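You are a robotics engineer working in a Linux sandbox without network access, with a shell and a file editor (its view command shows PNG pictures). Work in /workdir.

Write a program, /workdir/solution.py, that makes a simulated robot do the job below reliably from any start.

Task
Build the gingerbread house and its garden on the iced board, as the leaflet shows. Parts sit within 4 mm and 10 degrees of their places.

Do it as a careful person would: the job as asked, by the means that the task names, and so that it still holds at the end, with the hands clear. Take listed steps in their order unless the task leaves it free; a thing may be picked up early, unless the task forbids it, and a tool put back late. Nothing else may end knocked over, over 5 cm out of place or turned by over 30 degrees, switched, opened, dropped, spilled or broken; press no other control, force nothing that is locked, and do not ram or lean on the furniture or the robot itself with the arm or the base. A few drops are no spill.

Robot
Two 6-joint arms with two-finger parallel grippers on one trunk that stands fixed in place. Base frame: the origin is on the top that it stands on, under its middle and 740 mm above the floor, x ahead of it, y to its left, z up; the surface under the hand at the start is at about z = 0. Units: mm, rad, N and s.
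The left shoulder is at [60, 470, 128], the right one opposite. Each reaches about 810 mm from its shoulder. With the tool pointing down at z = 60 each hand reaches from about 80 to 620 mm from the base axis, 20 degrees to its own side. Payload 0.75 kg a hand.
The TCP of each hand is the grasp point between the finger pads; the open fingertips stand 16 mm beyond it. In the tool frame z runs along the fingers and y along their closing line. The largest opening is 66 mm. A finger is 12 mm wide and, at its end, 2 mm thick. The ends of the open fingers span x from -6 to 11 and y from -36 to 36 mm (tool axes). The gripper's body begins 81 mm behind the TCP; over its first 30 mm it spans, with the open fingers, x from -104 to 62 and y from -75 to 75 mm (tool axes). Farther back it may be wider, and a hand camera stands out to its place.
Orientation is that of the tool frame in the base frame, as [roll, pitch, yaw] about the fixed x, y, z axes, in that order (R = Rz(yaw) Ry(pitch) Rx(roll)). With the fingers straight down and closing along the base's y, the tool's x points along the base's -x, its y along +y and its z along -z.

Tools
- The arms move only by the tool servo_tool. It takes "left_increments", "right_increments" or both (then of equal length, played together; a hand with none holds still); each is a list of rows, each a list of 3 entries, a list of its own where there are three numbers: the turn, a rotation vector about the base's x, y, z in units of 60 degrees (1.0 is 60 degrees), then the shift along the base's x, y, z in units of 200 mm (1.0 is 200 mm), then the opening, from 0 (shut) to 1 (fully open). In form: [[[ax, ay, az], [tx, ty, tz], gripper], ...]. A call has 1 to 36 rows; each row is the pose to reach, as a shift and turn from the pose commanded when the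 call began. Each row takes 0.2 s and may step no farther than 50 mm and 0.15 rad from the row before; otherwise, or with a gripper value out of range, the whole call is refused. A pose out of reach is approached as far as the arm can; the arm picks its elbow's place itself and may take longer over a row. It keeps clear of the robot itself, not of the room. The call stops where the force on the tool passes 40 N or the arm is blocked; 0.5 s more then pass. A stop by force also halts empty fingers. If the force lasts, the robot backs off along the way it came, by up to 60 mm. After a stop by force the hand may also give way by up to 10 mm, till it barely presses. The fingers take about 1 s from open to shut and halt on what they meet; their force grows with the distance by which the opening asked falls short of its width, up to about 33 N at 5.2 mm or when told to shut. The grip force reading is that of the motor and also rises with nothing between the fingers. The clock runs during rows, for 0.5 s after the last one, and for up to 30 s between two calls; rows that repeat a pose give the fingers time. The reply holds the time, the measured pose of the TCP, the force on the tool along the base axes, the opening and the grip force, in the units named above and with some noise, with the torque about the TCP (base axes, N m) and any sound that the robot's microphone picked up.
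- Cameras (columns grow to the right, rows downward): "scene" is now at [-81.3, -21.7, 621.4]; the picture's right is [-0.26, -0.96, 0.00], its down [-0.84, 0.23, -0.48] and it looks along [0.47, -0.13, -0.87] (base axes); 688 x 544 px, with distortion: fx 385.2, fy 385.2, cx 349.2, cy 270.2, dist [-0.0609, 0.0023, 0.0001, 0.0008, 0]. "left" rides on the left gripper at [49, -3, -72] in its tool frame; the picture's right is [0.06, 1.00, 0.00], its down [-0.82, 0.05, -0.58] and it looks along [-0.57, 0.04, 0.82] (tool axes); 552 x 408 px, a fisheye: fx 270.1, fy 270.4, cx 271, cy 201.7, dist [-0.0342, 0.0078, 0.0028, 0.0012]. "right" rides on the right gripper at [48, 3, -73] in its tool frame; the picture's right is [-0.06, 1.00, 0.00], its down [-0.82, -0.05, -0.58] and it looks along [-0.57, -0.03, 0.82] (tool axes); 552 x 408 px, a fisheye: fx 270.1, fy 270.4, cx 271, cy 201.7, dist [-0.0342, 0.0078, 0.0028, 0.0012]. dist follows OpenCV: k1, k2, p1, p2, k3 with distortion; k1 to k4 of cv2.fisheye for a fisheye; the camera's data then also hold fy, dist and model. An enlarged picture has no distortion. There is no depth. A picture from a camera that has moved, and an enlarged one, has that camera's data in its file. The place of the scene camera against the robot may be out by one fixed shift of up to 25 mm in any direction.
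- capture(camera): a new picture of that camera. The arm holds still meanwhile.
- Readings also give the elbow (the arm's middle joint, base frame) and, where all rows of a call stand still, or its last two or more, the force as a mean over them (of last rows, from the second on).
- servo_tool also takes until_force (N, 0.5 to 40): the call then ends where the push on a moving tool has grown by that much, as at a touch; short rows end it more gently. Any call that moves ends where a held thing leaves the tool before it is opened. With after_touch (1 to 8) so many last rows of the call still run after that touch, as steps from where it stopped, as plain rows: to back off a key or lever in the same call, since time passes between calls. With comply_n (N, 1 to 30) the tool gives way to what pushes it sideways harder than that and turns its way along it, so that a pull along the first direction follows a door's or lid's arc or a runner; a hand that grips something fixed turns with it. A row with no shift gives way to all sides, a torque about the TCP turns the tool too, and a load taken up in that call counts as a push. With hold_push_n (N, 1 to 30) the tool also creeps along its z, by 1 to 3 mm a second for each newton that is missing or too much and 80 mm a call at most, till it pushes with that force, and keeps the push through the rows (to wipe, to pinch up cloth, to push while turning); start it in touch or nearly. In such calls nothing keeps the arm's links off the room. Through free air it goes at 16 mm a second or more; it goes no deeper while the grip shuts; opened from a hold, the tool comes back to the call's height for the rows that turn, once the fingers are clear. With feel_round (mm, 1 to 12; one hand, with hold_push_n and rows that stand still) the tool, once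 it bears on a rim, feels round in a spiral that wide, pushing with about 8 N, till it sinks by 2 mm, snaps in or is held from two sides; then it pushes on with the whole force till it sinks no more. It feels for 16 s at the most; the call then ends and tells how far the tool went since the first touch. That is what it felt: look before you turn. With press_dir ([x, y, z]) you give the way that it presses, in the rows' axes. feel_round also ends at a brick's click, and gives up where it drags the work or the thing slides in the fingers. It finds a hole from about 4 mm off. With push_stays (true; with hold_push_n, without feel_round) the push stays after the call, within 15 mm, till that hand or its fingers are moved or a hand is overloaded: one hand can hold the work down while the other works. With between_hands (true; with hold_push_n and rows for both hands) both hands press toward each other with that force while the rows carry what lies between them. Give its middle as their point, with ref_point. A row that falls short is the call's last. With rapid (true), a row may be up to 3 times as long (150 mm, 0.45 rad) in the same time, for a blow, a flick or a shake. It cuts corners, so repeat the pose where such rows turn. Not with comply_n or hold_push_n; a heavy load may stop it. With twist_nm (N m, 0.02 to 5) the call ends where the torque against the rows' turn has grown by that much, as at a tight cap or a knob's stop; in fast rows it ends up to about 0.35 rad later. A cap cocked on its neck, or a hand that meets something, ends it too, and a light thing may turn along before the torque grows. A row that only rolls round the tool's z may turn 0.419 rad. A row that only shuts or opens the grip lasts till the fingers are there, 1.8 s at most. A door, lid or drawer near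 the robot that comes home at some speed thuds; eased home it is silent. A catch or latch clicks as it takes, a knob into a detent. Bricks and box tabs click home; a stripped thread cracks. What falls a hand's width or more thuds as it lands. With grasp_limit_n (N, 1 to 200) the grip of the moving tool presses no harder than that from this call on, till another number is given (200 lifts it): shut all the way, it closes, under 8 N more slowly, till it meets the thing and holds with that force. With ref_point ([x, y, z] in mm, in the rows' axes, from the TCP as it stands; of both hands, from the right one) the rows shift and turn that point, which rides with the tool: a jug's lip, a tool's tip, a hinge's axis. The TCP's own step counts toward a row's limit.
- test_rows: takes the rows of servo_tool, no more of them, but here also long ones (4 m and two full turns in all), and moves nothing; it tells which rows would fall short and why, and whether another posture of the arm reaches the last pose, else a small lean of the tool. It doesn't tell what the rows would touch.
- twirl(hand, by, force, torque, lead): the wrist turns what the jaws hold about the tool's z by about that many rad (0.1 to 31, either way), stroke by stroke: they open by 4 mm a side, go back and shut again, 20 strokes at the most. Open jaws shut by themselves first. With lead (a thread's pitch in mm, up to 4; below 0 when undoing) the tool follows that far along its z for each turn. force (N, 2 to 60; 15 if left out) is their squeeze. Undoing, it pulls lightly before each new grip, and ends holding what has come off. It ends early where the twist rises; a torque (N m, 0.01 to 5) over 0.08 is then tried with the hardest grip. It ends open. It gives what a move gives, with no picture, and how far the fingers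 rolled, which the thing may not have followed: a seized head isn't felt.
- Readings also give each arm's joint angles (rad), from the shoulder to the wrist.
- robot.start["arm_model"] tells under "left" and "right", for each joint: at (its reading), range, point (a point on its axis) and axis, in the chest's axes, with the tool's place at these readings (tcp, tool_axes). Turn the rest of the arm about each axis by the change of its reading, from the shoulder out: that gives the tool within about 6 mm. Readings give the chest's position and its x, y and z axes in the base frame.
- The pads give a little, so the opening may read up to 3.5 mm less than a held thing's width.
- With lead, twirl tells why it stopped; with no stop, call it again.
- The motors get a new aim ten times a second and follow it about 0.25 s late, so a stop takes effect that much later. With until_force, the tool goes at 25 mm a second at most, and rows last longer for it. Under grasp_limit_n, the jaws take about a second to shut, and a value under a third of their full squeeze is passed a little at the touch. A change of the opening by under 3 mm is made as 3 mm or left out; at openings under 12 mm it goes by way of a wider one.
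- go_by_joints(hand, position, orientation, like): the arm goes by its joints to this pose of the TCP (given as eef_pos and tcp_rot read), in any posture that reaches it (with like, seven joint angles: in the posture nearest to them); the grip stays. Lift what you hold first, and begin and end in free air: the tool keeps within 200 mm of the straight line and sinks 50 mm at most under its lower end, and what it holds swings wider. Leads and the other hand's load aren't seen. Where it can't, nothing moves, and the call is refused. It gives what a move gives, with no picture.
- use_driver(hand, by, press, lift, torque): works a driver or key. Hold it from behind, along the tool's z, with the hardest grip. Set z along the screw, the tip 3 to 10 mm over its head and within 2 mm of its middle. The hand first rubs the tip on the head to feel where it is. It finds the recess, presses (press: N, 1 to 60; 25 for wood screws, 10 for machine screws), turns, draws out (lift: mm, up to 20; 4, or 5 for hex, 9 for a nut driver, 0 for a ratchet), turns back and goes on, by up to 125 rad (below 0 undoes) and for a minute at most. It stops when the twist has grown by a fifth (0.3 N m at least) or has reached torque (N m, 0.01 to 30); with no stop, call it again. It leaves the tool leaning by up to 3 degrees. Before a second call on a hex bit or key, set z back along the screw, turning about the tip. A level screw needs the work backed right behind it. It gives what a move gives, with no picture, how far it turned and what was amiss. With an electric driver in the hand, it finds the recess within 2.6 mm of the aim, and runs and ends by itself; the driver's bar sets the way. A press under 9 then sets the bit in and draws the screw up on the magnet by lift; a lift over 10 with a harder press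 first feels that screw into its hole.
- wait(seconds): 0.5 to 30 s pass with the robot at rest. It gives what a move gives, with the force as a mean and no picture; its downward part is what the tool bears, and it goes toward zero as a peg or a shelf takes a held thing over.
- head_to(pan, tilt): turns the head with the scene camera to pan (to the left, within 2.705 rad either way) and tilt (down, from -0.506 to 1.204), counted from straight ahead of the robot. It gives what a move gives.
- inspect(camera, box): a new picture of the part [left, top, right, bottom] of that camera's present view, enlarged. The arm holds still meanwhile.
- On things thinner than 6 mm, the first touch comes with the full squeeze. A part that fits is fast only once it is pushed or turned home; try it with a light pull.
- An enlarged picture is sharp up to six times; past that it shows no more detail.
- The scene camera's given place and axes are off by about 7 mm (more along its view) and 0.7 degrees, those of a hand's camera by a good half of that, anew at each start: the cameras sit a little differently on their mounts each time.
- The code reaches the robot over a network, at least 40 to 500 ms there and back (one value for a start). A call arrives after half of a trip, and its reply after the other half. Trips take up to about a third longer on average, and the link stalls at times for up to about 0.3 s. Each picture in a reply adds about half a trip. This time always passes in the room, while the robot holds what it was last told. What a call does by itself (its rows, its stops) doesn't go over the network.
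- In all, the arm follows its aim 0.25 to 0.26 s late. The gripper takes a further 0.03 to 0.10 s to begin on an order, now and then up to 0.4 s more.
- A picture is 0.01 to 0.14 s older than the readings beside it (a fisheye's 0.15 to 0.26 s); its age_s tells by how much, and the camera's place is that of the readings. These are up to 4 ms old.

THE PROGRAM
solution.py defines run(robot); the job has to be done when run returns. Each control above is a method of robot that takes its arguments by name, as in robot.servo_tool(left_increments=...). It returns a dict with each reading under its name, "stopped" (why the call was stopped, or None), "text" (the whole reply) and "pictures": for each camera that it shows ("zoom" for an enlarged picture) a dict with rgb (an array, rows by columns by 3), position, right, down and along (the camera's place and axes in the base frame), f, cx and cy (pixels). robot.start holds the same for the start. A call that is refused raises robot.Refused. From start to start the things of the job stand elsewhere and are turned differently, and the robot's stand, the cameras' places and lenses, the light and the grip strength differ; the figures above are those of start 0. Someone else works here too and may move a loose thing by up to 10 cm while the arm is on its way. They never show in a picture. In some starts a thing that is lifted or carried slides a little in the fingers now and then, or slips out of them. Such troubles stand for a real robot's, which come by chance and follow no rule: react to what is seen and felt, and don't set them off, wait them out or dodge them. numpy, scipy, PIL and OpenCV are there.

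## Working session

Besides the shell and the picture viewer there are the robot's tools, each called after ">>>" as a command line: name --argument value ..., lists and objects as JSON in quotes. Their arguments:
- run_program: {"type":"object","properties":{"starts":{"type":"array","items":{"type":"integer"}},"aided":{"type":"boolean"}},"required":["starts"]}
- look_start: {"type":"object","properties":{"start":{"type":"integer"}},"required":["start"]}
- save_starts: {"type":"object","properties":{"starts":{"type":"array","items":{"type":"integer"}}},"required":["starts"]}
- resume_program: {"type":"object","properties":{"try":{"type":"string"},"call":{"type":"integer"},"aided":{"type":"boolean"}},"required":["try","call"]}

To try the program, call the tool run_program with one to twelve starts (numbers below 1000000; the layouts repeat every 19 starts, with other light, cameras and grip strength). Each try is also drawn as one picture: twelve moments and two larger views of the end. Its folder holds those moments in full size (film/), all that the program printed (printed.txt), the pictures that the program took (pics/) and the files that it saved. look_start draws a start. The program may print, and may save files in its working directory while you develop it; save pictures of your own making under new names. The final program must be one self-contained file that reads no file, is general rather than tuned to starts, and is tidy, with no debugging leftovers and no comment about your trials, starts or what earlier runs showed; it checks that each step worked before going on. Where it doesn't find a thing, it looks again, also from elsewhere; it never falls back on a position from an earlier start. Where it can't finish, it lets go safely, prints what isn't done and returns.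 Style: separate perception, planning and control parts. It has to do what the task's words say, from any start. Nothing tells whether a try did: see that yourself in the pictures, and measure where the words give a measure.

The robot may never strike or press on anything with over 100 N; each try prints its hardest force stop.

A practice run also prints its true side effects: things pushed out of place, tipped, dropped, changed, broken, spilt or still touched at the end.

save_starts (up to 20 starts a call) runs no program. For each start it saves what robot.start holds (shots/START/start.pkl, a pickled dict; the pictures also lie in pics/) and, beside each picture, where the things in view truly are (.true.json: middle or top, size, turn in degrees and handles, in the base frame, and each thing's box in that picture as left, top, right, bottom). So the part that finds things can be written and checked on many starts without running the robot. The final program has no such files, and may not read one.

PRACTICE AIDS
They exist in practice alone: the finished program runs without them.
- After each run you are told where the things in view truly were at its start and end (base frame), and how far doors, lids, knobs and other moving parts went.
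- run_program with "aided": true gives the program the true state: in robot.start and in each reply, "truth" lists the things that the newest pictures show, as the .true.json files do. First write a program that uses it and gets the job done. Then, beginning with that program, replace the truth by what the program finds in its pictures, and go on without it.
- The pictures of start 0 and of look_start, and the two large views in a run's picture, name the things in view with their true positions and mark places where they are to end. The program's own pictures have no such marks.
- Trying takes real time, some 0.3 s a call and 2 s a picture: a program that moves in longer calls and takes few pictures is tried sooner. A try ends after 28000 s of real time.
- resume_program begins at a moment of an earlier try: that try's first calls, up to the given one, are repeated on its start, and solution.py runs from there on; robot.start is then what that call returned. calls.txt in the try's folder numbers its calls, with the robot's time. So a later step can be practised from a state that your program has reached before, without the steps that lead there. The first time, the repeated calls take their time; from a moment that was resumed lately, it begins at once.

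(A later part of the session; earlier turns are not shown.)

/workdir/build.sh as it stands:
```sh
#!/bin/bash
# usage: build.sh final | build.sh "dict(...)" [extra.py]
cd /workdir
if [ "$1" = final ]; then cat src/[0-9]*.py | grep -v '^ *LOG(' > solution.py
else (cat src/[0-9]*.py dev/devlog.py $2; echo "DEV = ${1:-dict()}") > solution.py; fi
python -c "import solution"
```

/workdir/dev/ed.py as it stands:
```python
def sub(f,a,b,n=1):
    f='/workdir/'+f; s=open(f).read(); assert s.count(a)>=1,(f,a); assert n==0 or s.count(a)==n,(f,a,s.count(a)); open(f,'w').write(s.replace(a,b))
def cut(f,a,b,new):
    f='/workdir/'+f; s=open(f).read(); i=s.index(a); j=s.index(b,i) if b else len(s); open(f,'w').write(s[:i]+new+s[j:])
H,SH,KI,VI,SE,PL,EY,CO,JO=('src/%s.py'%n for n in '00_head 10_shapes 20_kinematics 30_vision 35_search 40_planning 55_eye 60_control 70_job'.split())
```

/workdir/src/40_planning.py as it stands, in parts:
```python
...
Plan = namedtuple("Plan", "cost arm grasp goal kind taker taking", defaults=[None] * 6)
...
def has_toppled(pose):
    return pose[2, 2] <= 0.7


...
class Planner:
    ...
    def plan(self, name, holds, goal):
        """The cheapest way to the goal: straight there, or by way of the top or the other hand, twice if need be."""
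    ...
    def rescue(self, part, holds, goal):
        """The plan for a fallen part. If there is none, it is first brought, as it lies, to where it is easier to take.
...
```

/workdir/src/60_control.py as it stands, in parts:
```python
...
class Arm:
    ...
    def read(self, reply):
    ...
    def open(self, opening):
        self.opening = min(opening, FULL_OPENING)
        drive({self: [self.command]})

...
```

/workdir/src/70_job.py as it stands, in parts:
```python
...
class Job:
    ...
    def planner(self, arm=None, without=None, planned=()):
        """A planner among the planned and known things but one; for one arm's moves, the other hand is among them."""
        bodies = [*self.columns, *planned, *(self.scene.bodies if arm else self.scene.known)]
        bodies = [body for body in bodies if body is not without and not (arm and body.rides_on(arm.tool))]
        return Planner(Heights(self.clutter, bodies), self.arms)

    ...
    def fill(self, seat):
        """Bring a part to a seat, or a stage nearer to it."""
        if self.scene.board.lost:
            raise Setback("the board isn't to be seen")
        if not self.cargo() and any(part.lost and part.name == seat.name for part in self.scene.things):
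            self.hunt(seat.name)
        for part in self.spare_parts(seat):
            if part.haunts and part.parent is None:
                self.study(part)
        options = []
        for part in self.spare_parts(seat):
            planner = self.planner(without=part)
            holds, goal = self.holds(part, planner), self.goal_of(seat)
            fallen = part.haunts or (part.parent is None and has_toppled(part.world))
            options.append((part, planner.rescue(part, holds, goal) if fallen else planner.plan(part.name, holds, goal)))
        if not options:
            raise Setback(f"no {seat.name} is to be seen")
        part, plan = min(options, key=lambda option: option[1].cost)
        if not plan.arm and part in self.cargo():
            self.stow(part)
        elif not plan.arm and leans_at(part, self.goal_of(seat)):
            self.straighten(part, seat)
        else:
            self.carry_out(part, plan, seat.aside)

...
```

```bash
cd /workdir; cat src/40_planning.py; cat dev/devlog.py; ls dev
```

```text
# ======================================================================================================================
# Planning: where the parts belong, how they can be held, and how the arms get there
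# ======================================================================================================================

Seat = namedtuple("Seat", "label name pose aside")
Grasps = namedtuple("Grasps", "poses widths lifts costs")
Plan = namedtuple("Plan", "cost arm grasp goal kind taker taking", defaults=[None] * 6)

PAD = np.array([3.0, 0.0, 13.0])
FULL_OPENING, FINGER_GAP = 66.0, 4.7


def leaflet_seats():
    """The parts' places on the board in the leaflet's order. aside leads clear of a neighbour or a hook on the way."""
    layout = board_layout()
    top, house = layout["top"], layout["house"]
    slope, eave, ridge = 40.1 * DEG, (64.2, 0, 50.6), 101.0

    def seat(label, name, x, y, pose=np.eye(4), aside=(0, 0, 0)):
        return Seat(f"{label} {name}".strip(), name, shift(x, y, top) @ pose, np.array(aside))

    def pair(name, x, y, pose=np.eye(4), aside=(0, 0, 0)):
        return [seat(label, name, side * x, y, turn(z=(1 - side) * np.pi / 2) @ pose, np.multiply(aside, (side, 1, 1)))
                for label, side in zip(("left", "right"), SIDES)]

    x, y, pitch = layout["path"]
    return [seat("", "window gable", 0, house + layout["gable"], aside=(0, 5, 0)),
            *pair("wall", layout["wall"], house - 0.8, turn(z=np.pi / 2), (0, -3.6, 0)),
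            seat("", "door gable", 0, house - layout["gable"], aside=(0, -8, 0)),
            *pair("roof", 0, house, shift(*eave) @ turn(y=slope) @ shift(x=-41), apply(turn(y=slope), (-4.4, 0, 0))),
            seat("", "chimney", 0, house - 0.8, shift(z=ridge)),
            *pair("tree", *layout["tree"]),
            seat("", "snowman", *layout["snowman"]), seat("", "man", *layout["man"]),
            *(place for row, colour in enumerate(("red", "yellow", "green"))
              for place in pair(f"{colour} gumdrop", x, y - row * pitch)),
            *pair("fence", *layout["fence"])]


def symmetries(name):
    count = 24 if is_round(name) else 2
    return np.array([turn(z=2 * np.pi * index / count) for index in range(count)])


def squeeze(name):
    """A grip that holds a part without harm: sweets dent, and a roof is held by its sweet."""
    return 11 if name in BISCUITS or name == "chimney" else 6


def release_height(name):
    """How far over its place a part is let go. A roof needs more, or the fingertips would bear on its plate."""
    return 2.2 if name == "roof" else 0.6


def loosening(name):
    """How far the fingers open at first round a part that isn't held by icing, as one of them may drag it along."""
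    return {"roof": 3.6, "chimney": 6.3}.get(name)


def has_toppled(pose):
    return pose[2, 2] <= 0.7


def way_out(pose):
    """The direction in which the fingers come to a part in this pose and leave it."""
    return UP if has_toppled(pose) else pose[:3, 2]


def resting_attitude(name, held):
    """How a part that sits so in the fingers is laid down: under an upright hand, which for a sweet leans to right it."""
    attitude = TOOL_DOWN @ held
    angle = min(np.arccos(np.clip(attitude[2, 2], -1, 1)), 40 * DEG) * is_round(name)
    return turn(*angle * unit(np.cross(attitude[:3, 2], UP))) @ attitude


def gripper_cloud():
    """Points on the gripper, the side to which each moves as it opens, and the clearance that each needs."""
    sections = np.array([(16, -1.8, 8.1, 0, 1.7), (-45, -24.1, 20.1, 6.1, 28.6), (-81, -30, 30, 6.1, 30)])
    points = []
    for z in (16, 12, 7, 1, -6, -14, -23, -33, -45, -57, -69):
        left, right, inner, outer = (np.interp(-z, -sections[:, 0], sizes) for sizes in sections[:, 1:].T)
        corners = [(left, inner), (right, inner), (left, outer), ((left + right) / 2, outer), (right, outer)]
        points += [(x, side * y, z, side) for x, y in corners for side in SIDES]
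    for sizes in hand_boxes():
        steps = [np.linspace(*ends, int(np.ptp(ends) / spacing) + 2) for ends, spacing in zip(sizes, (22, 22, 60))]
        points += [(*point, 0) for point in itertools.product(*steps)
                   if point[2] == sizes[2][1] or (point[0] in sizes[0] and point[1] in sizes[1])]
    points = np.array(points, np.float32)
    return points[:, :3], points[:, 3:] * np.float32([0, 0.5, 0]), np.minimum(2 + 0.05 * (16 - points[:, 2]), 10)


CLOUD, CLOUD_SIDES, CLOUD_NEEDS = gripper_cloud()


def gripper_points(tools, openings):
    tools = tools.astype(np.float32)
    points = CLOUD + CLOUD_SIDES * np.float32(openings)[..., None, None]
    return points @ np.swapaxes(tools[..., :3, :3], -1, -2) + tools[..., None, :3, 3]


def pinch_spots(name):
    """Where a part can be pinched: a frame whose y is the closing line, the width there, and a cost."""
    gable = [(0, 82), (18, 68), (38, 52)]
    faces = {"wall": [(0, 33), (0, 44), (22, 45)], "tree": [(0, 56), (0, 40), (6, 39), (11, 20)], "window gable": gable,
             "man": [(0, 53), (0, 37), (15, 41), (9, 10)], "fence": [(0, 16.5), (8, 23), (24, 23)], "door gable": gable}
    across = turn(z=np.pi / 2)
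    spots = [(shift(x, 0, z), THICKNESS, 0.015 * abs(x) + 0.1 * rank)
             for rank, spot in enumerate(faces.get(name, [])) for x, z in {spot, (-spot[0], spot[1])}]
    if name == "fence":
        spots += [(shift(z=21) @ across, 57.0, 1.2)]
    if name == "chimney":
        spots += [(shift(z=28), 23.8, 0), (shift(z=28) @ across, 33.6, 0.1)]
    height, width = {"roof": (9.8, 18), "snowman": (14, 25)}.get(name, (9, 17.8))
    return spots or [(shift(z=height) @ turn(z=yaw), width, 0) for yaw in np.arange(12) * np.pi / 12]


def edge_spots(name):
    """Where a biscuit that lies flat can be taken by two edges: a frame whose y is the closing line, and the width."""
    spots = {"wall": [(0, 29.8, 90, 59.6), (18, 29.8, 90, 59.6)], "fence": [(0, 10, 0, 57.8), (8, 18.4, 90, 36.9)],
             "tree": [(0, 34.3, 0, 39.4), (0, 6.5, 0, 24)], "man": [(0, 41, 0, 49), (0, 57, 0, 23)],
             "door gable": [(0, 77, 90, 53.5), (31.5, 24, 0, 36.8)], "window gable": [(64.5, 46.7, 90, 15.5)]}
    return [(shift(x, 0, z) @ turn(y=angle * DEG) @ turn(z=np.pi / 2), width)
            for offset, z, angle, width in spots.get(name, []) for x in {offset, -offset}]


def tools_at(spot, tilts):
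    return [spot @ turn(y=tilt * DEG) @ TOOL_DOWN @ turn(z=flip) @ shift(*-PAD)
            for tilt in tilts for flip in (0, np.pi)]


def pinches(name):
    """The grasps of a part that stands, with the fingertips clear of the icing at its foot."""
    tilts = range(-144, 145, 12) if is_round(name) else range(-84, 85, 12) if name == "roof" else range(-120, 121, 10)
    lifts = np.arange(30, 150, 5)
    for spot, width, cost in pinch_spots(name):
        for pose in tools_at(spot, tilts):
            if name not in BISCUITS:
                lowest = 6.8 if name == "roof" else 6.2
                pose = shift(z=max(lowest - gripper_points(pose, width)[:10, 2].min(), 0)) @ pose
            shut = gripper_points(pose, 0)[:80] + lifts[:, None, None] * UP
            is_clear = SHAPES[name].clearance(shut.reshape(-1, 3)).reshape(len(lifts), -1).min(1) > 5
            yield pose, width, lifts[is_clear.argmax()], cost


def edge_grips(name):
    """The grasps of a biscuit that lies flat, with the fingertips just clear of what it lies on."""
    for spot, width in edge_spots(name):
        for pose in tools_at(spot, (-110, -90, -70, 70, 90, 110)):
            way = np.sign(pose[1, 2])
            yield shift(y=way * (1.9 - (way * gripper_points(pose, width)[:10, 1]).max())) @ pose, width, 30, 3


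def end_grips(name):
    """The grasps of a sweet that lies on its side, by its two ends."""
    length = SHAPES[name].high[2]
    for pose in tools_at(shift(z=length / 2) @ turn(x=np.pi / 2), range(0, 360, 12)) if is_round(name) else ():
        yield pose, length, 30, 1


@functools.cache
def grasps_of(name):
    """The tool's poses in a part's axes at which the open gripper is clear of the part."""
    found = [(pose, width, *rest) for pose, width, *rest in (*pinches(name), *edge_grips(name), *end_grips(name))
             if (SHAPES[name].clearance(gripper_points(pose, width + 2 * FINGER_GAP)) > 0.5 * CLOUD_NEEDS).all()]
    return Grasps(*map(np.array, zip(*found)))


class Slide:
    """A slide of the board along the side that points most nearly ahead: from the robot or, below 0, towards it.

    way is the frame in the board's axes whose y is the slide's direction; across and along are half sizes in it.
    """

    def __init__(self, start, distance):
        self.start, self.length, self.sign = start, abs(distance), np.sign(distance)
        self.way = turn(z=-(round(yaw_of(start) / (np.pi / 2)) + self.sign) * np.pi / 2)
        self.across, self.along = np.abs(self.way[:2, :2]) @ SHAPES["board"].high[:2]

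    def end(self, beyond=0):
        """The board's pose after the slide, or this much farther on."""
        return self.start @ shift(*(self.length + beyond) * self.way[:3, 1])

    def front(self):
        """Points on the board's leading edge after the slide."""
        return apply(self.end() @ self.way, [(x, self.along, 0) for x in np.linspace(-self.across, self.across, 45)])

    def meets(self, points):
        """Whether any of the points is in the board's way or close ahead of its end."""
        across, along, _ = apply(inverse(self.start @ self.way), points).T
        return ((np.abs(across) < self.across + 8) & (along > 0) & (along < self.along + self.length + 45)).any()

    def handles(self, bare):
        """For each push: the hands that may give it and their poses on the board. Also the way to go before they touch.

        On a bare board one hand stands open inside the leading gable's icing. Else one stands behind each rear corner.
        """
        house, top = board_layout()["house"] * self.way[1, 1], board_layout()["top"]
        if bare and abs(house) > 1:
            places, opening, lead = {("left", "right"): (0, house + 22, top + 3)}, 50, 5
            ways = itertools.product(range(-40, 11, 5), [0], (-90, 90))
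        else:
            left, rear = self.sign * (22 - self.across), -self.along - 19
            places, opening, lead = {("left",): (left, rear, 5), ("right",): (-left, rear, 5)}, 4, 16
            ways = itertools.product((0, 10, 20), range(-30, 31, 10), range(0, 360, 15))
        poses = np.array([turn(pitch * DEG, roll * DEG) @ turn(z=yaw * DEG) @ TOOL_DOWN @ shift(-3, 0, -16)
                          for pitch, roll, yaw in ways])
        same = np.ones(len(poses))
        return {sides: Grasps(self.way @ shift(*place) @ poses, (opening - 2 * FINGER_GAP) * same, 30 * same, 0 * same)
                for sides, place in places.items()}, lead


@functools.cache
def skin(name):
    """Points all over a part, some 8 mm apart."""
    shape = SHAPES[name]
    axes = [np.linspace(low, high, int((high - low) / 8) + 2) for low, high in zip(shape.low, shape.high)]
    points = np.stack(np.meshgrid(*axes), -1).reshape(-1, 3)
    return points[shape.clearance(points) < 4]


def is_flat(tools):
    """Whether the fingers lie nearly level in these poses of the tool."""
    return tools[..., 2, 2] > -np.cos(75 * DEG)


def opening_for(grasps):
    """How far the fingers open round a part."""
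    return np.minimum(grasps.widths + 2 * FINGER_GAP, FULL_OPENING)


def some(grasps, chosen):
    return Grasps(*(values[chosen] for values in grasps))


def cheapest(grasps, most=None):
    """The possible ones of the grasps, by rising cost."""
    return some(grasps, np.argsort(grasps.costs)[:np.isfinite(grasps.costs).sum()][:most])


class Heights:
    """The height of what stands at each cell of the work area, and the greatest heights within growing radii."""

    CELL, RADII, FAR = 1.5, np.array([1, 2, 3, 4, 6, 8, 11, 14]), 21.0
    SIZE = (np.ptp(WORK_AREA, axis=0) / CELL).astype(int)
    PLACES = WORK_AREA[0] + CELL * (np.moveaxis(np.indices(SIZE), 0, -1) + 0.5)

    def __init__(self, clutter, bodies):
        top = clutter.copy()
        for body in bodies:
            low, high = self.cells(body.points.min(0)), self.cells(body.points.max(0)) + 1
            window = slice(low[0], high[0]), slice(low[1], high[1])
            eye = np.r_[body.centre[:2], 1e5]
            rays = unit(np.c_[self.PLACES[window].reshape(-1, 2) - eye[:2], np.full(top[window].size, -eye[2])])
            depths = body.shape.cast(apply(inverse(body.world), eye), rays @ body.world[:3, :3], False)[0]
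            top[window] = np.maximum(top[window], (eye[2] + depths * rays[:, 2]).reshape(top[window].shape))
        discs = (cv2.getStructuringElement(cv2.MORPH_ELLIPSE, (2 * radius + 1,) * 2) for radius in self.RADII)
        self.levels = np.stack([cv2.dilate(top, disc) for disc in discs], -1)
        self.gaps = np.float32([-np.inf, *self.CELL * self.RADII[:-1]])

    @classmethod
    def of_clutter(cls, novelty, columns):
        """The heights of unknown things. Whatever seems very tall is a leaflet, which leans back from its foot."""
        heights = novelty.clutter(cls.PLACES.reshape(-1, 2)).reshape(cls.SIZE)
        for column in columns:
            heights[np.linalg.norm(cls.PLACES - column.centre[:2], axis=2) < column.shape.high[0] + 25] = 0
        tall = ~widen(~widen(heights > 200, 14), 14)
        heights[widen(tall, 14) & (heights > 15)] = 15
        return np.where(tall, 45 + 2.1 * cls.CELL * tall.cumsum(0), heights).astype(np.float32)

    def cells(self, points):
        return np.clip((points[..., :2] - WORK_AREA[0]) / self.CELL, 0, self.SIZE - 1).astype(int)

    def is_bare(self, points, level):
        """Whether nothing stands within the radius of that level of the points."""
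        cells = self.cells(points)
        return self.levels[cells[..., 0], cells[..., 1], level] < 1

    def clearance(self, points):
        cells = self.cells(points)
        above = points[..., 2:] - self.levels[cells[..., 0], cells[..., 1]]
        return np.minimum(np.maximum(above, self.gaps).min(-1), self.FAR)


class Planner:
    """Chooses grasps, goals and paths among the things of one height map. A cost of inf means that it can't be done."""

    DETOUR, BRUSH, CROSSING = 2.0, 8.0, 20.0

    def __init__(self, heights, arms):
        self.heights, self.arms = heights, arms

    def clearances(self, arm, joints, openings, cargo=np.zeros((0, 3))):
        """The clearances of the gripper's points, and the least of those of the forearm and of what is carried."""
        _, elbow, wrist, tool = arm.linkage.links(joints + arm.model.bend(joints))
        tool = arm.model.foot @ tool
        forearm = apply(arm.model.foot, np.linspace(wrist, elbow, 12, axis=-2)[..., :9, :]) - 32 * UP
        cargo = cargo @ np.swapaxes(tool[..., :3, :3], -1, -2) + tool[..., None, :3, 3]
        return (self.heights.clearance(gripper_points(tool, openings)),
                self.heights.clearance(np.concatenate([forearm, cargo], -2)).min(-1))
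< truncated lines 301-377 >
...rgo.pose)
        sight = np.einsum("ni,nij->nj", unit(tools[:, :3, 3] - eye.frame.world[:3, 3]), tools[:, :3, :3])
        costs = self.costs(arm, poses, arm.held)[:, 0] + 3 * (np.maximum(sight[:, 2], 0.5) - np.abs(sight[:, 1]))
        return arm.model.joints(tools[costs.argmin()]) if np.isfinite(costs.min()) else arm.home

    def holds(self, part):
        """For each arm, the grasps with the cost of taking the part by them. At need a fingertip may brush a thing."""
        grasps, pose = grasps_of(part.name), part.world[None]
        return {arm: grasps._replace(costs=grasps.costs + np.minimum(
            self.costs(arm, pose, grasps)[0], self.costs(arm, pose, grasps, give=3.5)[0] + self.BRUSH))
            for arm in self.arms}

    def direct(self, holds, goals, kind, give=0):
        """The cheapest way to carry a part straight to one of the goals."""
        best = Plan(np.inf)
        for arm, grasps in holds.items():
            grasps = cheapest(grasps)
            totals = grasps.costs + self.costs(arm, goals, grasps, give)
            if totals.min(initial=np.inf) < best.cost:
                pose, grasp = np.unravel_index(totals.argmin(), totals.shape)
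                best = Plan(totals.min(), arm, some(grasps, grasp), goals[pose], kind)
        return best

    def plan(self, name, holds, goal):
        """The cheapest way to the goal: straight there, or by way of the top or the other hand, twice if need be."""
        goals, grasps, in_air = goal @ symmetries(name), grasps_of(name), name in BISCUITS
        best = self.direct(holds, goals, "seat")
        if best.cost < self.DETOUR + 0.5:
            return best
        takings = {arm: grasps._replace(costs=grasps.costs + self.costs(arm, goals[:2], grasps).min(0))
                   for arm in self.arms}
        poses = self.meeting_poses(name) if in_air else self.free_poses(name)
        best = min(best, self.detour(holds, takings, poses, in_air), key=lambda plan: plan.cost)
        if best.arm or not in_air:
            return best
        for arm, last in zip(self.arms[::-1], [cheapest(options, 30) for options in takings.values()]):
            onward = (crowding(last, grasps).T + last.costs).min(1, initial=np.inf)
            takings[arm] = grasps._replace(costs=grasps.costs + onward + self.DETOUR)
        return self.detour(holds, takings, poses, in_air)

    def rescue(self, part, holds, goal):
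        """The plan for a fallen part. If there is none, it is first brought, as it lies, to where it is easier to take.

        A gumdrop that lies is tipped onto its foot on the top, as a hand that leans so far has no room at its seat.
        """
        lies, grasps = is_round(part.name) and has_toppled(part.world), grasps_of(part.name)
        plan = Plan(np.inf) if lies and part.name != "snowman" else self.plan(part.name, holds, goal)
        if lies and not plan.arm:
            plan = self.tipping(holds)
        if plan.arm:
            return plan
        poses = self.free_poses(part.name, shift(*-part.world[:3, 3]) @ part.world)
        takings = dict.fromkeys(self.arms, some(grasps, ~is_flat(part.world @ grasps.poses) & ~is_flat(grasps.poses)))
        plan = self.detour(holds, takings, poses, in_air=False)
        plan = plan if plan.arm else self.direct(holds, poses, "top")
        return plan._replace(cost=plan.cost + 3 * self.BRUSH)

    def tipping(self, holds):
        """The cheapest way to take a sweet that lies, from near enough to its top for the hand to tip it upright."""
        plans = [Plan(self.DETOUR + grasps.costs[index] + 3 * (1 + grasps.poses[index, 2, 2]), arm, some(grasps, index),
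                      kind="tip") for arm, grasps in holds.items() for index in np.flatnonzero(~is_flat(grasps.poses))]
        return min(Plan(np.inf), *plans, key=lambda plan: plan.cost)

    def straddle(self, part, goal):
        """The plan for upright fingers, wide open, at the goal of a biscuit that leans there.

        Also the shift from the goal with which they just pass its top.
        """
        grasps, top = some(grasps_of(part.name), grasps_of(part.name).widths == THICKNESS), part.shape.high * UP
        grasps = grasps._replace(widths=grasps.widths + FULL_OPENING)
        lean = (apply(part.world, top) - apply(goal, top))[:2]
        aside = shift(*unit(lean) * max(np.linalg.norm(lean) - (FULL_OPENING - THICKNESS) / 2 + FINGER_GAP, 0))
        holds = {arm: grasps._replace(costs=grasps.costs + self.costs(arm, (aside @ goal)[None], grasps)[0])
                 for arm in self.arms}
        return self.direct(holds, goal[None], "seat"), aside

    def detour(self, holds, takings, poses, in_air):
        """The cheapest change of grasp with the part in one of the poses: from hand to hand, or on the top."""
        plans = [Plan(np.inf)]
        for arm, taker in itertools.product(holds, takings):
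            first, second = cheapest(holds[arm], 100), cheapest(takings[taker], 100)
            if len(poses) and len(first.poses) and len(second.poses) and not (in_air and arm is taker):
                totals = ((first.costs + self.costs(arm, poses, first))[:, :, None] + self.DETOUR
                          + (second.costs + self.costs(taker, poses, second))[:, None])
                totals += crowding(first, second) if in_air else 0
                pose, grasp, taking = np.unravel_index(totals.argmin(), totals.shape)
                plans.append(Plan(totals.min(), arm, some(first, grasp), poses[pose], "hand" if in_air else "top",
                                  taker, some(second, taking)))
        return min(plans, key=lambda plan: plan.cost)

    @staticmethod
    def meeting_poses(name):
        return np.array([shift(x, y, 220) @ turn(z=yaw) @ turn(x=lean) @ shift(*-SHAPES[name].centre)
                         for x, y in ((300, 0), (370, 0)) for yaw in np.arange(12) * np.pi / 6
                         for lean in (0, -0.8, 0.8)])

    def free_poses(self, name, attitude=np.eye(4), snug=False):
        """Poses between the arms in which a part would rest clear of other things: with room to turn, or snugly."""
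        places = pixel_grid(np.arange(110, 520, 30), np.arange(-390, 391, 30)).reshape(-1, 2)
        places = places[np.argsort(np.linalg.norm((places - (240, 0)) * (0.6, 1), axis=1))]
        disc = pixel_grid(*[np.linspace(-1, 1, 9)] * 2).reshape(-1, 2)
        disc = (SHAPES[name].radius - 3) * disc[np.linalg.norm(disc, axis=1) <= 1]
        turns = [turn(z=yaw) @ grounded(name, attitude) for yaw in np.arange(12) * np.pi / 6]
        outlines = np.array([apply(pose, skin(name))[:, :2] if snug else disc for pose in turns])
        free = np.argwhere(self.heights.is_bare(places[:, None, None] + outlines, -2).all(-1))[:288]
        return np.array([shift(*places[place]) @ turns[yaw] for place, yaw in free]).reshape(-1, 4, 4)


def crowding(grasps, takings):
    """For each pair of grasps on one part, the cost of the two grippers' nearness."""
    costs = np.zeros((len(grasps.poses), len(takings.poses)))
    points = gripper_points(takings.poses, opening_for(takings))
    for row, (pose, width) in enumerate(zip(grasps.poses, grasps.widths)):
        local = apply(inverse(pose), points).reshape(-1, 3)
        gaps = [SHAPES["hand"].clearance(local)] + [
            SHAPES[f"finger {side}"].clearance(local - (0, side * width / 2, 0)) for side in SIDES]
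        leeway = (np.min(gaps, axis=0).reshape(points.shape[:2]) / (CLOUD_NEEDS + 3)).min(1)
        costs[row] = np.where(leeway > 1, np.maximum(2 - leeway, 0) ** 2, np.inf)
    return costs


import time as _time, pickle as _pickle, os as _os, traceback as _tb
np.set_printoptions(suppress=True, linewidth=220, precision=1)
_S = dict(n=0, t0=_time.time(), robot=None, steps=0)
def _fmt(a):
    if isinstance(a, (float, np.floating)): return '%.2f' % a
    return str(a)
def _w(line):
    with open('log.txt', 'a') as f: f.write(line + '\n')
def _draw(fit, view):
    im = np.ascontiguousarray(view.rgb[:, :, ::-1].astype(np.uint8))
    for o, found, w in fit.matches:
        if o.view is view:
            px = view.project(apply(o.body.world, o.points))[0]; e = misfit(o, found, [])[0] - fit.swellings.get(o[:2], 0)
            for p, ee, ww in zip(px, e, w):
                c = (0, 255, 0) if ww > 0 and abs(ee) < max(1.5, 0.6 * view.f / view.project(o.body.centre)[1]) else (0, 160, 255) if ww > 0 else (255, 0, 255)
                cv2.circle(im, (int(p[0] * 8), int(p[1] * 8)), 8, c, -1, cv2.LINE_AA, 3)
    return cv2.resize(im, (int(im.shape[1] * 544 / im.shape[0]), 544))
def _true(part):
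    T = _S['robot'].truth; job = _S.get('job')
    b = [t for t in T if 'board' in t['name']]; c = [t for t in T if t['name'].endswith(part.name) or part.name + ' ' in t['name']]
    if b and job: _S['off'] = np.r_[np.array(b[0]['centre'])[:2] - job.scene.board.centre[:2], 0]
    if not c or 'off' not in _S: return ''
    t = min(c, key=lambda t: np.linalg.norm(np.array(t['centre']) - part.centre - _S['off']))
    e = (part.centre + _S['off'] - t['centre']) @ part.world[:3, :3]
    return ' ERR %s tilt %.0f/%s' % (e.round(1), np.degrees(np.arccos(min(part.world[2, 2], 1))), t['tilt'])
def LOG(tag, *a, fit=None, arm=None, job=None, part=None):
    R = _S['robot']
    if tag == 'move':
        with open('moves.pkl', 'ab') as f: _pickle.dump((R.n, *a), f)
        return
    if tag == 'shot':
        _os.makedirs('shots', exist_ok=True)
        with open('shots/%03d.pkl' % (_S['n'] + 1), 'wb') as f: _P(f).dump((*a, R.truth))
        return
    line = '%4d c%d %s ' % (_time.time() - _S['t0'], R.n, tag) + ' '.join(map(_fmt, a))
    if arm is not None: line += ' corr ' + str(between(arm.model.tool(arm.joints), arm.tool.pose) / np.repeat([1, DEG], 3))
    if fit is not None:
        _S['n'] += 1
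        line += ' #%d ' % _S['n'] + ' | '.join(' '.join('%d/%d' % fit.support(t, v) for t in ts[:4]) for v, ts in fit.sights)
        _os.makedirs('fits', exist_ok=True)
        cv2.imwrite('fits/%03d.jpg' % _S['n'], np.hstack([_draw(fit, v) for v, _ in fit.sights]), [1, 85])
    if part is not None and R.truth: line += _true(part)
    if job is not None:
        _S['job'] = job
        _S['steps'] += 1
        _os.makedirs('state', exist_ok=True)
        with open('state/%d.pkl' % R.n, 'wb') as f: _P(f).dump(job)
        if _S['steps'] > DEV.get('steps', 999): _w(line); raise _Done
    _w(line)
class _Done(Exception): pass
class _P(_pickle.Pickler):
    def persistent_id(s, o):
        if o is _S['robot']: return 'robot'
        if isinstance(o, Shape): return next(k for k, v in SHAPES.items() if v is o)
        if isinstance(o, type) and globals().get(o.__name__) is o: return 'class ' + o.__name__
        if o is cv2: return 'cv2'
        if o is cv2.fisheye: return 'fisheye'
    def reducer_override(s, o):
        if isinstance(o, View): return View, (dict(f=o.f, cx=o.middle[0], cy=o.middle[1], rgb=o.rgb.astype(np.uint8)), o.camera, o.cast, o.mount)
        if isinstance(o, np.ndarray) and o.shape == tuple(Heights.SIZE) and o.dtype == np.float32: return np.asarray, (o.astype(np.int16), np.dtype('float32'))
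        return NotImplemented
_vi = View.__init__
def _vi2(s, p, c, cast, m=None): _vi(s, p, c, cast, m); s.cast = cast
View.__init__ = _vi2
class _U(_pickle.Unpickler):
    def persistent_load(s, k):
        if k.startswith('class '): return globals()[k[6:]]
        return {'robot': _S['robot'], 'cv2': cv2, 'fisheye': cv2.fisheye}.get(k) or SHAPES[k]
class _Robot:
    def __init__(s, r): s.r = r; s.n = DEV.get('call', 0); s.start = r.start; s.Refused = r.Refused; s.spent = 0; s.truth = {}
    def drop(s, k):
        key = next(key for key in k if key.endswith('increments')); rows = k[key]; job = _S.get('job')
        arm = job and next(a for a in job.arms if key.startswith(a.side))
        if not (arm and arm.cargo and arm.opening == 0 and len(rows) > 2): return None
        rng = _S.setdefault('rng', np.random.default_rng(int(abs(s.start['left_eef_pos'][0] * 1000 + s.start['right_eef_pos'][1] * 77)) + s.n))
        fate = _S.setdefault('fate', {}); part = arm.cargo
        if id(part) not in fate: fate[id(part)] = int(rng.integers(2, 30)) if rng.random() < DEV['drop'](part.name) else 1e9
        at = fate[id(part)]; fate[id(part)] -= len(rows)
        if at >= len(rows): return None
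        fate[id(part)] = 1e9; wide = min((arm.width + 14) / 66, 1)
        rows = rows[:at] + [[r[0], r[1], wide] for r in (rows[at:] + rows[-1:] * 2)[:2]]
        s.r.servo_tool(**{key: rows}); r = s.r.servo_tool(**{key: [[[0, 0, 0], [0, 0, 0], wide]] * 2 + [[[0, 0, 0], [0, 0, 0], 0]]}); s.n += 2
        _w('     c%d DROP %s at %s' % (s.n, part.name, r[arm.side + '_eef_pos']))
        return dict(r, stopped='dropped for a test')
    def __getattr__(s, name):
        def call(**k):
            t = _time.time()
            if name == 'servo_tool' and DEV.get('drop') and (r := s.drop(k)): return r
            try: r = getattr(s.r, name)(**k)
            finally: s.n += 1; s.spent += _time.time() - t
            extra = [l for l in r['text'].split('\n') if not l.startswith(('left', 'right', 'time_s', 'chest', 'head pan')) and name in ('servo_tool', 'go_by_joints') and l.strip()]
            if r.get('stopped') or extra: _w('     c%d !! %s %s' % (s.n, r.get('stopped'), ' / '.join(extra)[:300]))
            if 'truth' in r:
                s.truth = r['truth']
                with open('truth.pkl', 'ab') as f: _pickle.dump((s.n, r['truth']), f)
            return r
        return call
_run, _print = run, print
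def print(*a): _w('     PRINT ' + ' '.join(map(str, a))); _print(*a)
def run(robot):
    R = _S['robot'] = _Robot(robot)
    try:
        if 'resume' in DEV:
            job = _U(open('/workdir/runs/%s/state/%d.pkl' % (DEV['resume'], DEV['call']), 'rb')).load()
            DEV.get('then', lambda job: print(job.build()))(job)
        else: DEV.get('run', _run)(R)
    except _Done: pass
    except Exception: _w(_tb.format_exc()); raise
    finally: print('real %.0f s, robot calls %.0f s, cpu %.0f s' % (_time.time() - _S['t0'], R.spent, _time.process_time()))
an2.py
an3.py
an4.py
armdata.pkl
armdata.py
armfit.py
armfit2.py
aw.py
cal_board.py
cal_finger.py
cal_parts.py
calib.py
chim.py
chk.py
creep.py
dbg.py
depth.py
devlog.py
dist.py
drag.py
drops.py
e040.txt
e046.txt
ease.py
easean.py
ed.py
ends.py
fake.py
fe.py
fe2.py
force.py
gum.py
handeye.pkl
hov.py
hov2.py
hyst.py
keepout.pkl
kin0.py
ld.py
lib0.py
load.py
log.txt
low.py
mv.py
mv2.py
mv3.py
mv4.py
mv5.py
mv6.py
mv7.py
parked.py
probe.py
probe2.py
probe3.py
probe4.py
rect.py
rel.py
rp.py
sheet.py
sim.py
sim2.py
sim3.py
sim4.py
sim5.py
sim6.py
slides.py
slides2.py
st.py
survey.py
surveyfit.pkl
t1.py
t10.py
t11.py
t169.py
t169b.py
t169c.py
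t2.py
t20.py
t21.py
t22.py
t23.py
t24.py
t25.py
t26.py
t27.py
t28.py
t3.py
t30.py
t31.py
t4.py
t40.py
t41.py
t42.py
t43.py
t5.py
t6.py
t7.py
t8.py
t9.py
tr.py
trk.py
world0.py
```

```bash
cd /workdir; python - <<'E'
exec(open('/workdir/dev/ed.py').read())
sub(PL,'''    """How a part that sits so in the fingers is laid down: under an upright hand, which for a sweet leans to right it."""''','''    """How a part that sits so in the fingers is laid down: under an upright hand, or one that leans to right it."""''')
sub(PL,'''        return min(Plan(np.inf), *plans, key=lambda plan: plan.cost)''','''        return min([Plan(np.inf), *plans], key=lambda plan: plan.cost)''')
sub(JO,'''            fallen = part.haunts or (part.parent is None and has_toppled(part.world))
            options.append((part, planner.rescue(part, holds, goal) if fallen else planner.plan(part.name, holds, goal)))
''','''            if part.haunts or (part.parent is None and has_toppled(part.world)):
                options.append((part, planner.rescue(part, holds, goal)))
            else:
                options.append((part, planner.plan(part.name, holds, goal)))
''')
E
awk 'length>120 {print FILENAME": "FNR": "length}' src/*.py; ./build.sh "dict()"; cat dev/sim2.py | head -120; nproc
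```

```text
"""Kinematic run on made-up layouts: sim2.py layout:errset:boardx:boardyaw:dy:seed ..."""
import sim
from sim import *
import multiprocessing as mp
def variant(n,k,bx,yaw,dy,seed):
    job=make(n,k); rng=np.random.default_rng(seed); sc=job.scene; b=sc.board
    b.pose=shift(bx or b.pose[0,3],b.pose[1,3])@turn(z=yaw*DEG if yaw!=999 else yaw_of(b.pose))
    for t in sc.known:
        if t.parent is None: t.pose=shift(y=dy)@t.pose
    job.clutter=np.roll(job.clutter,int(dy/Heights.CELL),1)
    for t in sc.things:
        if t.lost and t.name in LOOSE_PARTS: t.lost=False; t.pose=shift(60,470)
    loose=[t for t in sc.known if t.name in LOOSE_PARTS]
    fixed=[t for t in sc.known if t not in loose]; done=[]
    for t in loose:
        H=Heights(job.clutter,job.columns+fixed+done)
        def ok(): return H.is_bare(np.r_[t.points,t.centre[None]],-1).all() and H.is_bare(t.points[:,None]+np.array([(8,0,0),(-8,0,0),(0,8,0),(0,-8,0)]),-1).all()
        if seed or not ok():
            for i in range(3000):
                left=t.name in('roof','chimney')
                x=rng.uniform(60,600); y=b.pose[1,3]+(rng.uniform(-60,450) if left else rng.uniform(-400,120))
                t.pose=shift(x,y)@turn(z=rng.uniform(0,6.28))
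                if ok() and min(np.hypot(x-60,y-470),np.hypot(x-60,y+470))>165 and np.hypot(x,y)>135 and np.hypot(x,y)<680: break
        done.append(t)
    return job
def one(spec):
    n,k,bx,yaw,dy,seed,*mv=map(int,spec.split(':')); job=variant(n,k,bx,yaw,dy,seed); out=[]; t0=time.time(); cnt=[0]
    ab=lambda l:''.join(w[0] for w in l.split())
    def log(tag,*a,**kw):
        if tag=='plan' and (a[3]>3.5 or a[2]=='seat' and a[3]>1.8): out.append('%s:%s%s%.1f'%(ab(a[0]),a[1][0].upper(),a[2][0] if a[2]!='seat' else '',a[3]))
        if tag=='placed':
            cnt[0]+=1
            if mv and cnt[0]==mv[0]: job.scene.board.pose=shift(*mv[1:])@job.scene.board.pose; out.append('MOVED')
        if tag=='slide': out.append('slide(%.1f %s)'%a[:2])
    M.LOG=log; M.print=lambda s: out.append('['+ab(s.split(':')[0])+' '+s.split(':')[1][-12:]+']')
    if os.environ.get('NOPUSH'): job.advance=lambda:0
    x0=job.scene.board.pose[0,3]; job.do(); miss=[s for s in job.seats if not job.filler(s)]
    o=[x for i,x in enumerate(out) if i==0 or x!=out[i-1]]
    rest=' '.join('%s(%d,%d)'%(t.name[:3],*t.centre[:2]) for t in job.scene.known if miss and t.name==miss[0].name)
    print(spec,'x%.0f>%.0f'%(x0,job.scene.board.pose[0,3]),'%.0fs'%(time.time()-t0),' '.join(o),'MISSING %d %s'%(len(miss),rest) if miss else '',flush=True)
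if __name__=='__main__':
    errsets()
    with mp.Pool(2) as p: p.map(one,sys.argv[1:],1)
2
```

```bash
cd /workdir; sed -n 283,305p src/70_job.py; cat src/60_control.py; ls runs | tail -30
```

```text
        part, way, sight = arm.cargo, way_out(goal), self.sight_board if parent else self.sight_both
        place, along, low = Frame(goal), aside @ goal[:3, 0] * goal[:3, 0], release_height(part.name)
        place.attach(parent)

        def tool(height, offset):
            return shift(*height * way + offset) @ place.world @ inverse(part.pose)

        for look in range(4):
            if look < 2:
                self.travel(arm, arm.joints_for(tool(self.HOVER, aside)), descend=look > 0)
            self.scene.suspect(apply(goal, part.shape.centre), part.shape.radius)
            slid = self.look_at_cargo(arm, place.world, sight, margin=7 + 8 * arm.displays)
            if slid and (part.name in BISCUITS or np.isinf(self.planner(arm).costs(arm, place.world[None], arm.held))):
                raise Setback(f"the {part.name} has slid in the fingers")
            stages = [tool(self.HOVER, along), tool(low + 4, along), tool(low, along / 4)]
            if look > 0 and arm.lower(stages, slack=1.2 + 0.7 * look):
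                break
        else:
            arm.mishaps.append(arm.joints)
            raise Setback(f"the {part.name} didn't go home")
        part.parent, part.pose, part.showing = parent, place.pose, np.inf
        self.release(arm, arm.grasp.lifts * way)
        if self.locate(arm, part, sight(arm, part.points)) is False:


# ======================================================================================================================
# Control: arms
# ======================================================================================================================

ARM_SIDES = {"left": 1, "right": -1}
BRISK, STEADY, SLOW, GENTLE = 42.0, 32.0, 9.0, 3.0


class Setback(Exception):
    """A step didn't work. The job then takes stock and tries again."""


class Friction:
    """How far each joint rests from its command: a band that is set by the joint's load and tuned from the readings."""

    MIDDLES = np.array([[0, 3.0, 7.2, 0.3, -0.5, 0], [0, 29.0, 0, 9.0, 6.0, 0]]) / 1000
    HALF_WIDTHS = np.array([[2.7, 8.8, 7.9, 2.3, 3.7, 3.6], [0, 16.0, 0, 0, 0, 0]]) / 1000

    def __init__(self, linkage):
        self.linkage, self.tuning = linkage, np.zeros(6)

    def lag(self, joints, ways):
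        """Reading minus command after a move in these directions; a way of 0 gives the middle of the band."""
        loads = self.linkage.loads(joints)
        middle = self.MIDDLES[0] + self.MIDDLES[1] * loads + self.tuning
        return middle - ways * (self.HALF_WIDTHS[0] + self.HALF_WIDTHS[1] * np.abs(loads))

    def learn(self, ways, errors):
        self.tuning += 0.12 * np.abs(ways) * np.clip(errors, -0.01, 0.01)


class Arm:
    """One arm. Its tool frame follows the readings through the arm's model and a correction from the latest look."""

    READING_WEIGHT = np.linalg.inv(spread(0.12, 0.05))
    JOINT_WEIGHT = np.eye(6) / 0.00055 ** 2

    def __init__(self, robot, side):
        self.robot, self.side, self.sign = robot, side, ARM_SIDES[side]
        self.model = ArmModel((60, 470 * self.sign, 128))
        self.linkage, self.friction = self.model.linkage, Friction(self.model.linkage)
        self.home = self.linkage.joints(shift(290, 480 * self.sign, 270) @ TOOL_DOWN)
        self.tool, self.correction = Frame(np.eye(4)), np.eye(4)
        self.hand = Thing("hand", parent=self.tool)
        self.fingers = [Thing(f"finger {side}", parent=self.tool) for side in SIDES]
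        self.opening, self.mishaps, self.displays = FULL_OPENING, [], 0
        self.eye = self.cargo = self.grasp = None
        self.read(robot.start)
        self.anchor()

    @property
    def held(self):
        """The grasp in which the cargo now is, as a set of one."""
        return Grasps(*(np.array([value]) for value in (inverse(self.cargo.pose), *self.grasp[1:])))

    @property
    def neutral(self):
        """The command under which the joints rest where they are without the help of their friction."""
        return self.joints - self.friction.lag(self.joints, np.zeros(6))

    def read(self, reply):
        pose = shift(*reply[f"{self.side}_eef_pos"])
        pose[:3, :3] = Rotation.from_euler("xyz", reply[f"{self.side}_tcp_rot"]).as_matrix()
        joints = np.delete(reply[f"{self.side}_joint angles"], 2) * np.where([1, 0, 0, 1, 0, 1], -self.sign, 1)
        slopes = self.linkage.jacobian(joints)
        pull = slopes.T @ self.READING_WEIGHT @ between(self.linkage.tool(joints), pose)
        self.joints = joints + np.linalg.solve(self.JOINT_WEIGHT + slopes.T @ self.READING_WEIGHT @ slopes, pull)
        self.width = reply[f"{self.side}_grip_width"]
        self.correct(self.correction)
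        for side, finger in zip(SIDES, self.fingers):
            finger.pose = shift(y=side * self.width / 2)

    def correct(self, correction):
        self.correction, self.tool.pose = correction, self.model.tool(self.joints) @ correction

    def trust_look(self):
        """Keep the tool's pose that a fit has given, for the moves near by."""
        self.correct(inverse(self.model.tool(self.joints)) @ self.tool.pose)

    def joints_for(self, tool):
        return self.model.joints(tool @ inverse(self.correction))

    def aversion(self, joints):
        """The cost of postures near those in which something went wrong."""
        return sum(1.5 * np.exp(-((joints - mishap) ** 2).sum(-1) / 0.25 ** 2) for mishap in self.mishaps)

    def anchor(self):
        """Command the pose in which the arm rests, so that the command is known."""
        self.command = self.neutral
        pose = self.linkage.tool(self.command)
        with contextlib.suppress(self.robot.Refused):
            self.read(self.robot.go_by_joints(hand=self.side, position=pose[:3, 3].tolist(),
                                              orientation=Rotation.from_matrix(pose[:3, :3]).as_euler("xyz").tolist()))

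    def rows(self, commands):
        start = self.linkage.tool(self.command)
        return [[(to_twist(pose @ inverse(start))[3:] / (60 * DEG)).tolist(),
                 ((pose - start)[:3, 3] / 200).tolist(), self.opening / FULL_OPENING]
                for pose in self.linkage.tool(np.array(commands))]

    def steps(self, corners, pace):
        """Joint angles after the first corner and through the others, at most pace mm apart."""
        path = []
        for start, end in zip(corners, corners[1:]):
            poses = self.linkage.tool(np.linspace(start, end, 13))
            moves = np.linalg.norm([between(*pair).reshape(2, 3) for pair in zip(poses, poses[1:])], axis=2).max(0)
            path += list(np.linspace(start, end, int(12 * max(moves * (1, 340)) / pace) + 2)[1:])
        return path

    def lead(self, legs, pace):
        """The commands for legs of joint angles, with a pause after each; they lead the joints by their friction.

        Also where the joints should come to rest, and the way in which each last moved.
        """
        path = [self.joints]
        for leg in legs:
            path += self.steps([path[-1], *leg], pace) + [leg[-1]]
        resting, ways, commands = self.joints, np.zeros(6), [self.command]
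        for joints in path[1:-1]:
            moving = np.abs(joints - resting) > 0.0009
            ways = np.where(moving, np.sign(joints - resting), ways)
            slack = moving * (resting - self.friction.lag(resting, ways) - commands[-1])
            if np.abs(slack).max() > 0.008:
                commands.append(commands[-1] + 0.8 * slack)
            resting = np.where(moving, joints, resting)
            commands.append(np.where(ways, resting - self.friction.lag(joints, ways), commands[-1]))
        return self.steps(commands, 48), resting, ways

    def follow(self, legs, pace, touching=False):
        commands, resting, ways = self.lead(legs, pace)
        drive({self: commands})
        if not touching:
            self.friction.learn(ways, self.joints - resting)

    def lines(self, tools, pace):
        """The legs for straight lines through these poses of the tool, as far as the joints' limits allow."""
        legs = []
        for start, end in zip([self.tool.pose, *tools], tools):
            count = int(np.linalg.norm((end - start)[:3, 3]) / pace) + 2
            legs.append(self.joints_for(np.array([blend(start, end, share) for share in np.linspace(0, 1, count)[1:]])))
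        return [self.linkage.confined(leg, self.joints) for leg in legs]

    def glide(self, tools, pace, touching=False):
        self.follow(self.lines(tools, pace), 1.5 * pace, touching)

    def miss(self, tool, frame):
        """The twist by which a frame that rides on the tool is off where it would be with the tool at this pose."""
        return between(tool @ frame, self.tool.pose @ frame)

    def settle(self, tool, frame, slack):
        """Correct the tool's pose until the frame is within the slack of its place along each of its axes."""
        for _ in range(2):
            if (np.abs(self.miss(tool, frame)[:3]) > slack).any():
                self.glide([tool], GENTLE)
        LOG("settle", self.side, self.miss(tool, frame) / np.repeat([1, DEG], 3))

    def lower(self, stages, slack):
        """Lower the cargo through these poses of the tool. If it strays or is held up, go back to the first one.

        At the last pose it has to be within the slack of its place.
        """
        self.settle(stages[0], self.cargo.pose, (1.2, 1.0, 3))
        for index, stage in enumerate(stages):
            if index:
                self.glide([stage], GENTLE, touching=True)
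            miss = self.miss(stage, self.cargo.pose)
            LOG("lowered" if index else "hovering", self.cargo.name, miss / np.repeat([1, DEG], 3))
            last = stage is stages[-1]
            strays = np.linalg.norm(miss[:2]) > slack if last else np.abs(miss[:2]).max() > 3
            if strays or (index and miss[2] > (slack - 0.5 if last and is_round(self.cargo.name) else 3.5)):
                self.glide(stages[:1], SLOW)
                return False
        return True

    def rest(self):
        """Come to rest, as a hand camera's picture is older than the readings."""
        self.read(self.robot.wait(seconds=0.5))

    def open(self, opening):
        self.opening = min(opening, FULL_OPENING)
        drive({self: [self.command]})

    def shut(self, force):
        """Shut the fingers. The command is eased first, or the joints would creep on towards it meanwhile."""
        drive({self: [(self.command + self.neutral) / 2]})
        self.opening = 0
        drive({self: [self.command]}, grasp_limit_n=force)


def drive(orders, **options):
    """Play the commands of one arm, or equally many of both arms together."""
    robot, count = next((arm.robot, len(commands)) for arm, commands in orders.items())
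    for first in range(0, count, 36):
        batch = {arm: commands[first:first + 36] for arm, commands in orders.items()}
        try:
            reply = robot.servo_tool(**{f"{arm.side}_increments": arm.rows(batch[arm]) for arm in batch}, **options)
        except robot.Refused as refusal:
            raise Setback("a move was refused") from refusal
        for arm, commands in batch.items():
            arm.command = commands[-1]
            arm.read(reply)
        if reply["stopped"] or "out of reach" in reply["text"]:
            robot.wait(seconds=1.5)
            for arm in batch:
                arm.mishaps.append(arm.joints)
                arm.anchor()
            raise Setback(f"a move was stopped: {reply['stopped'] or 'out of reach'}")


def glide_together(tools, pace):
    """Move each arm's tool in a straight line to its pose, so that they all arrive at once."""
    orders = {arm: arm.lead(arm.lines([tool], pace), 1.5 * pace)[0] for arm, tool in tools.items()}
    count = max(map(len, orders.values()))
    drive({arm: [commands[index] for index in np.linspace(0, len(commands) - 1, count).round().astype(int)]
           for arm, commands in orders.items()})
044_start178
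044_start179
044_start181
044_start192
044_start199
045_start169
046_start182
046_start183
046_start184
046_start185
046_start186
046_start187
046_start188
046_start189
046_start191
046_start209
046_start211
046_start218
047_start193
047_start194
047_start195
047_start196
047_start197
047_start198
047_start200
047_start201
047_start207
047_start228
047_start230
047_start237
```

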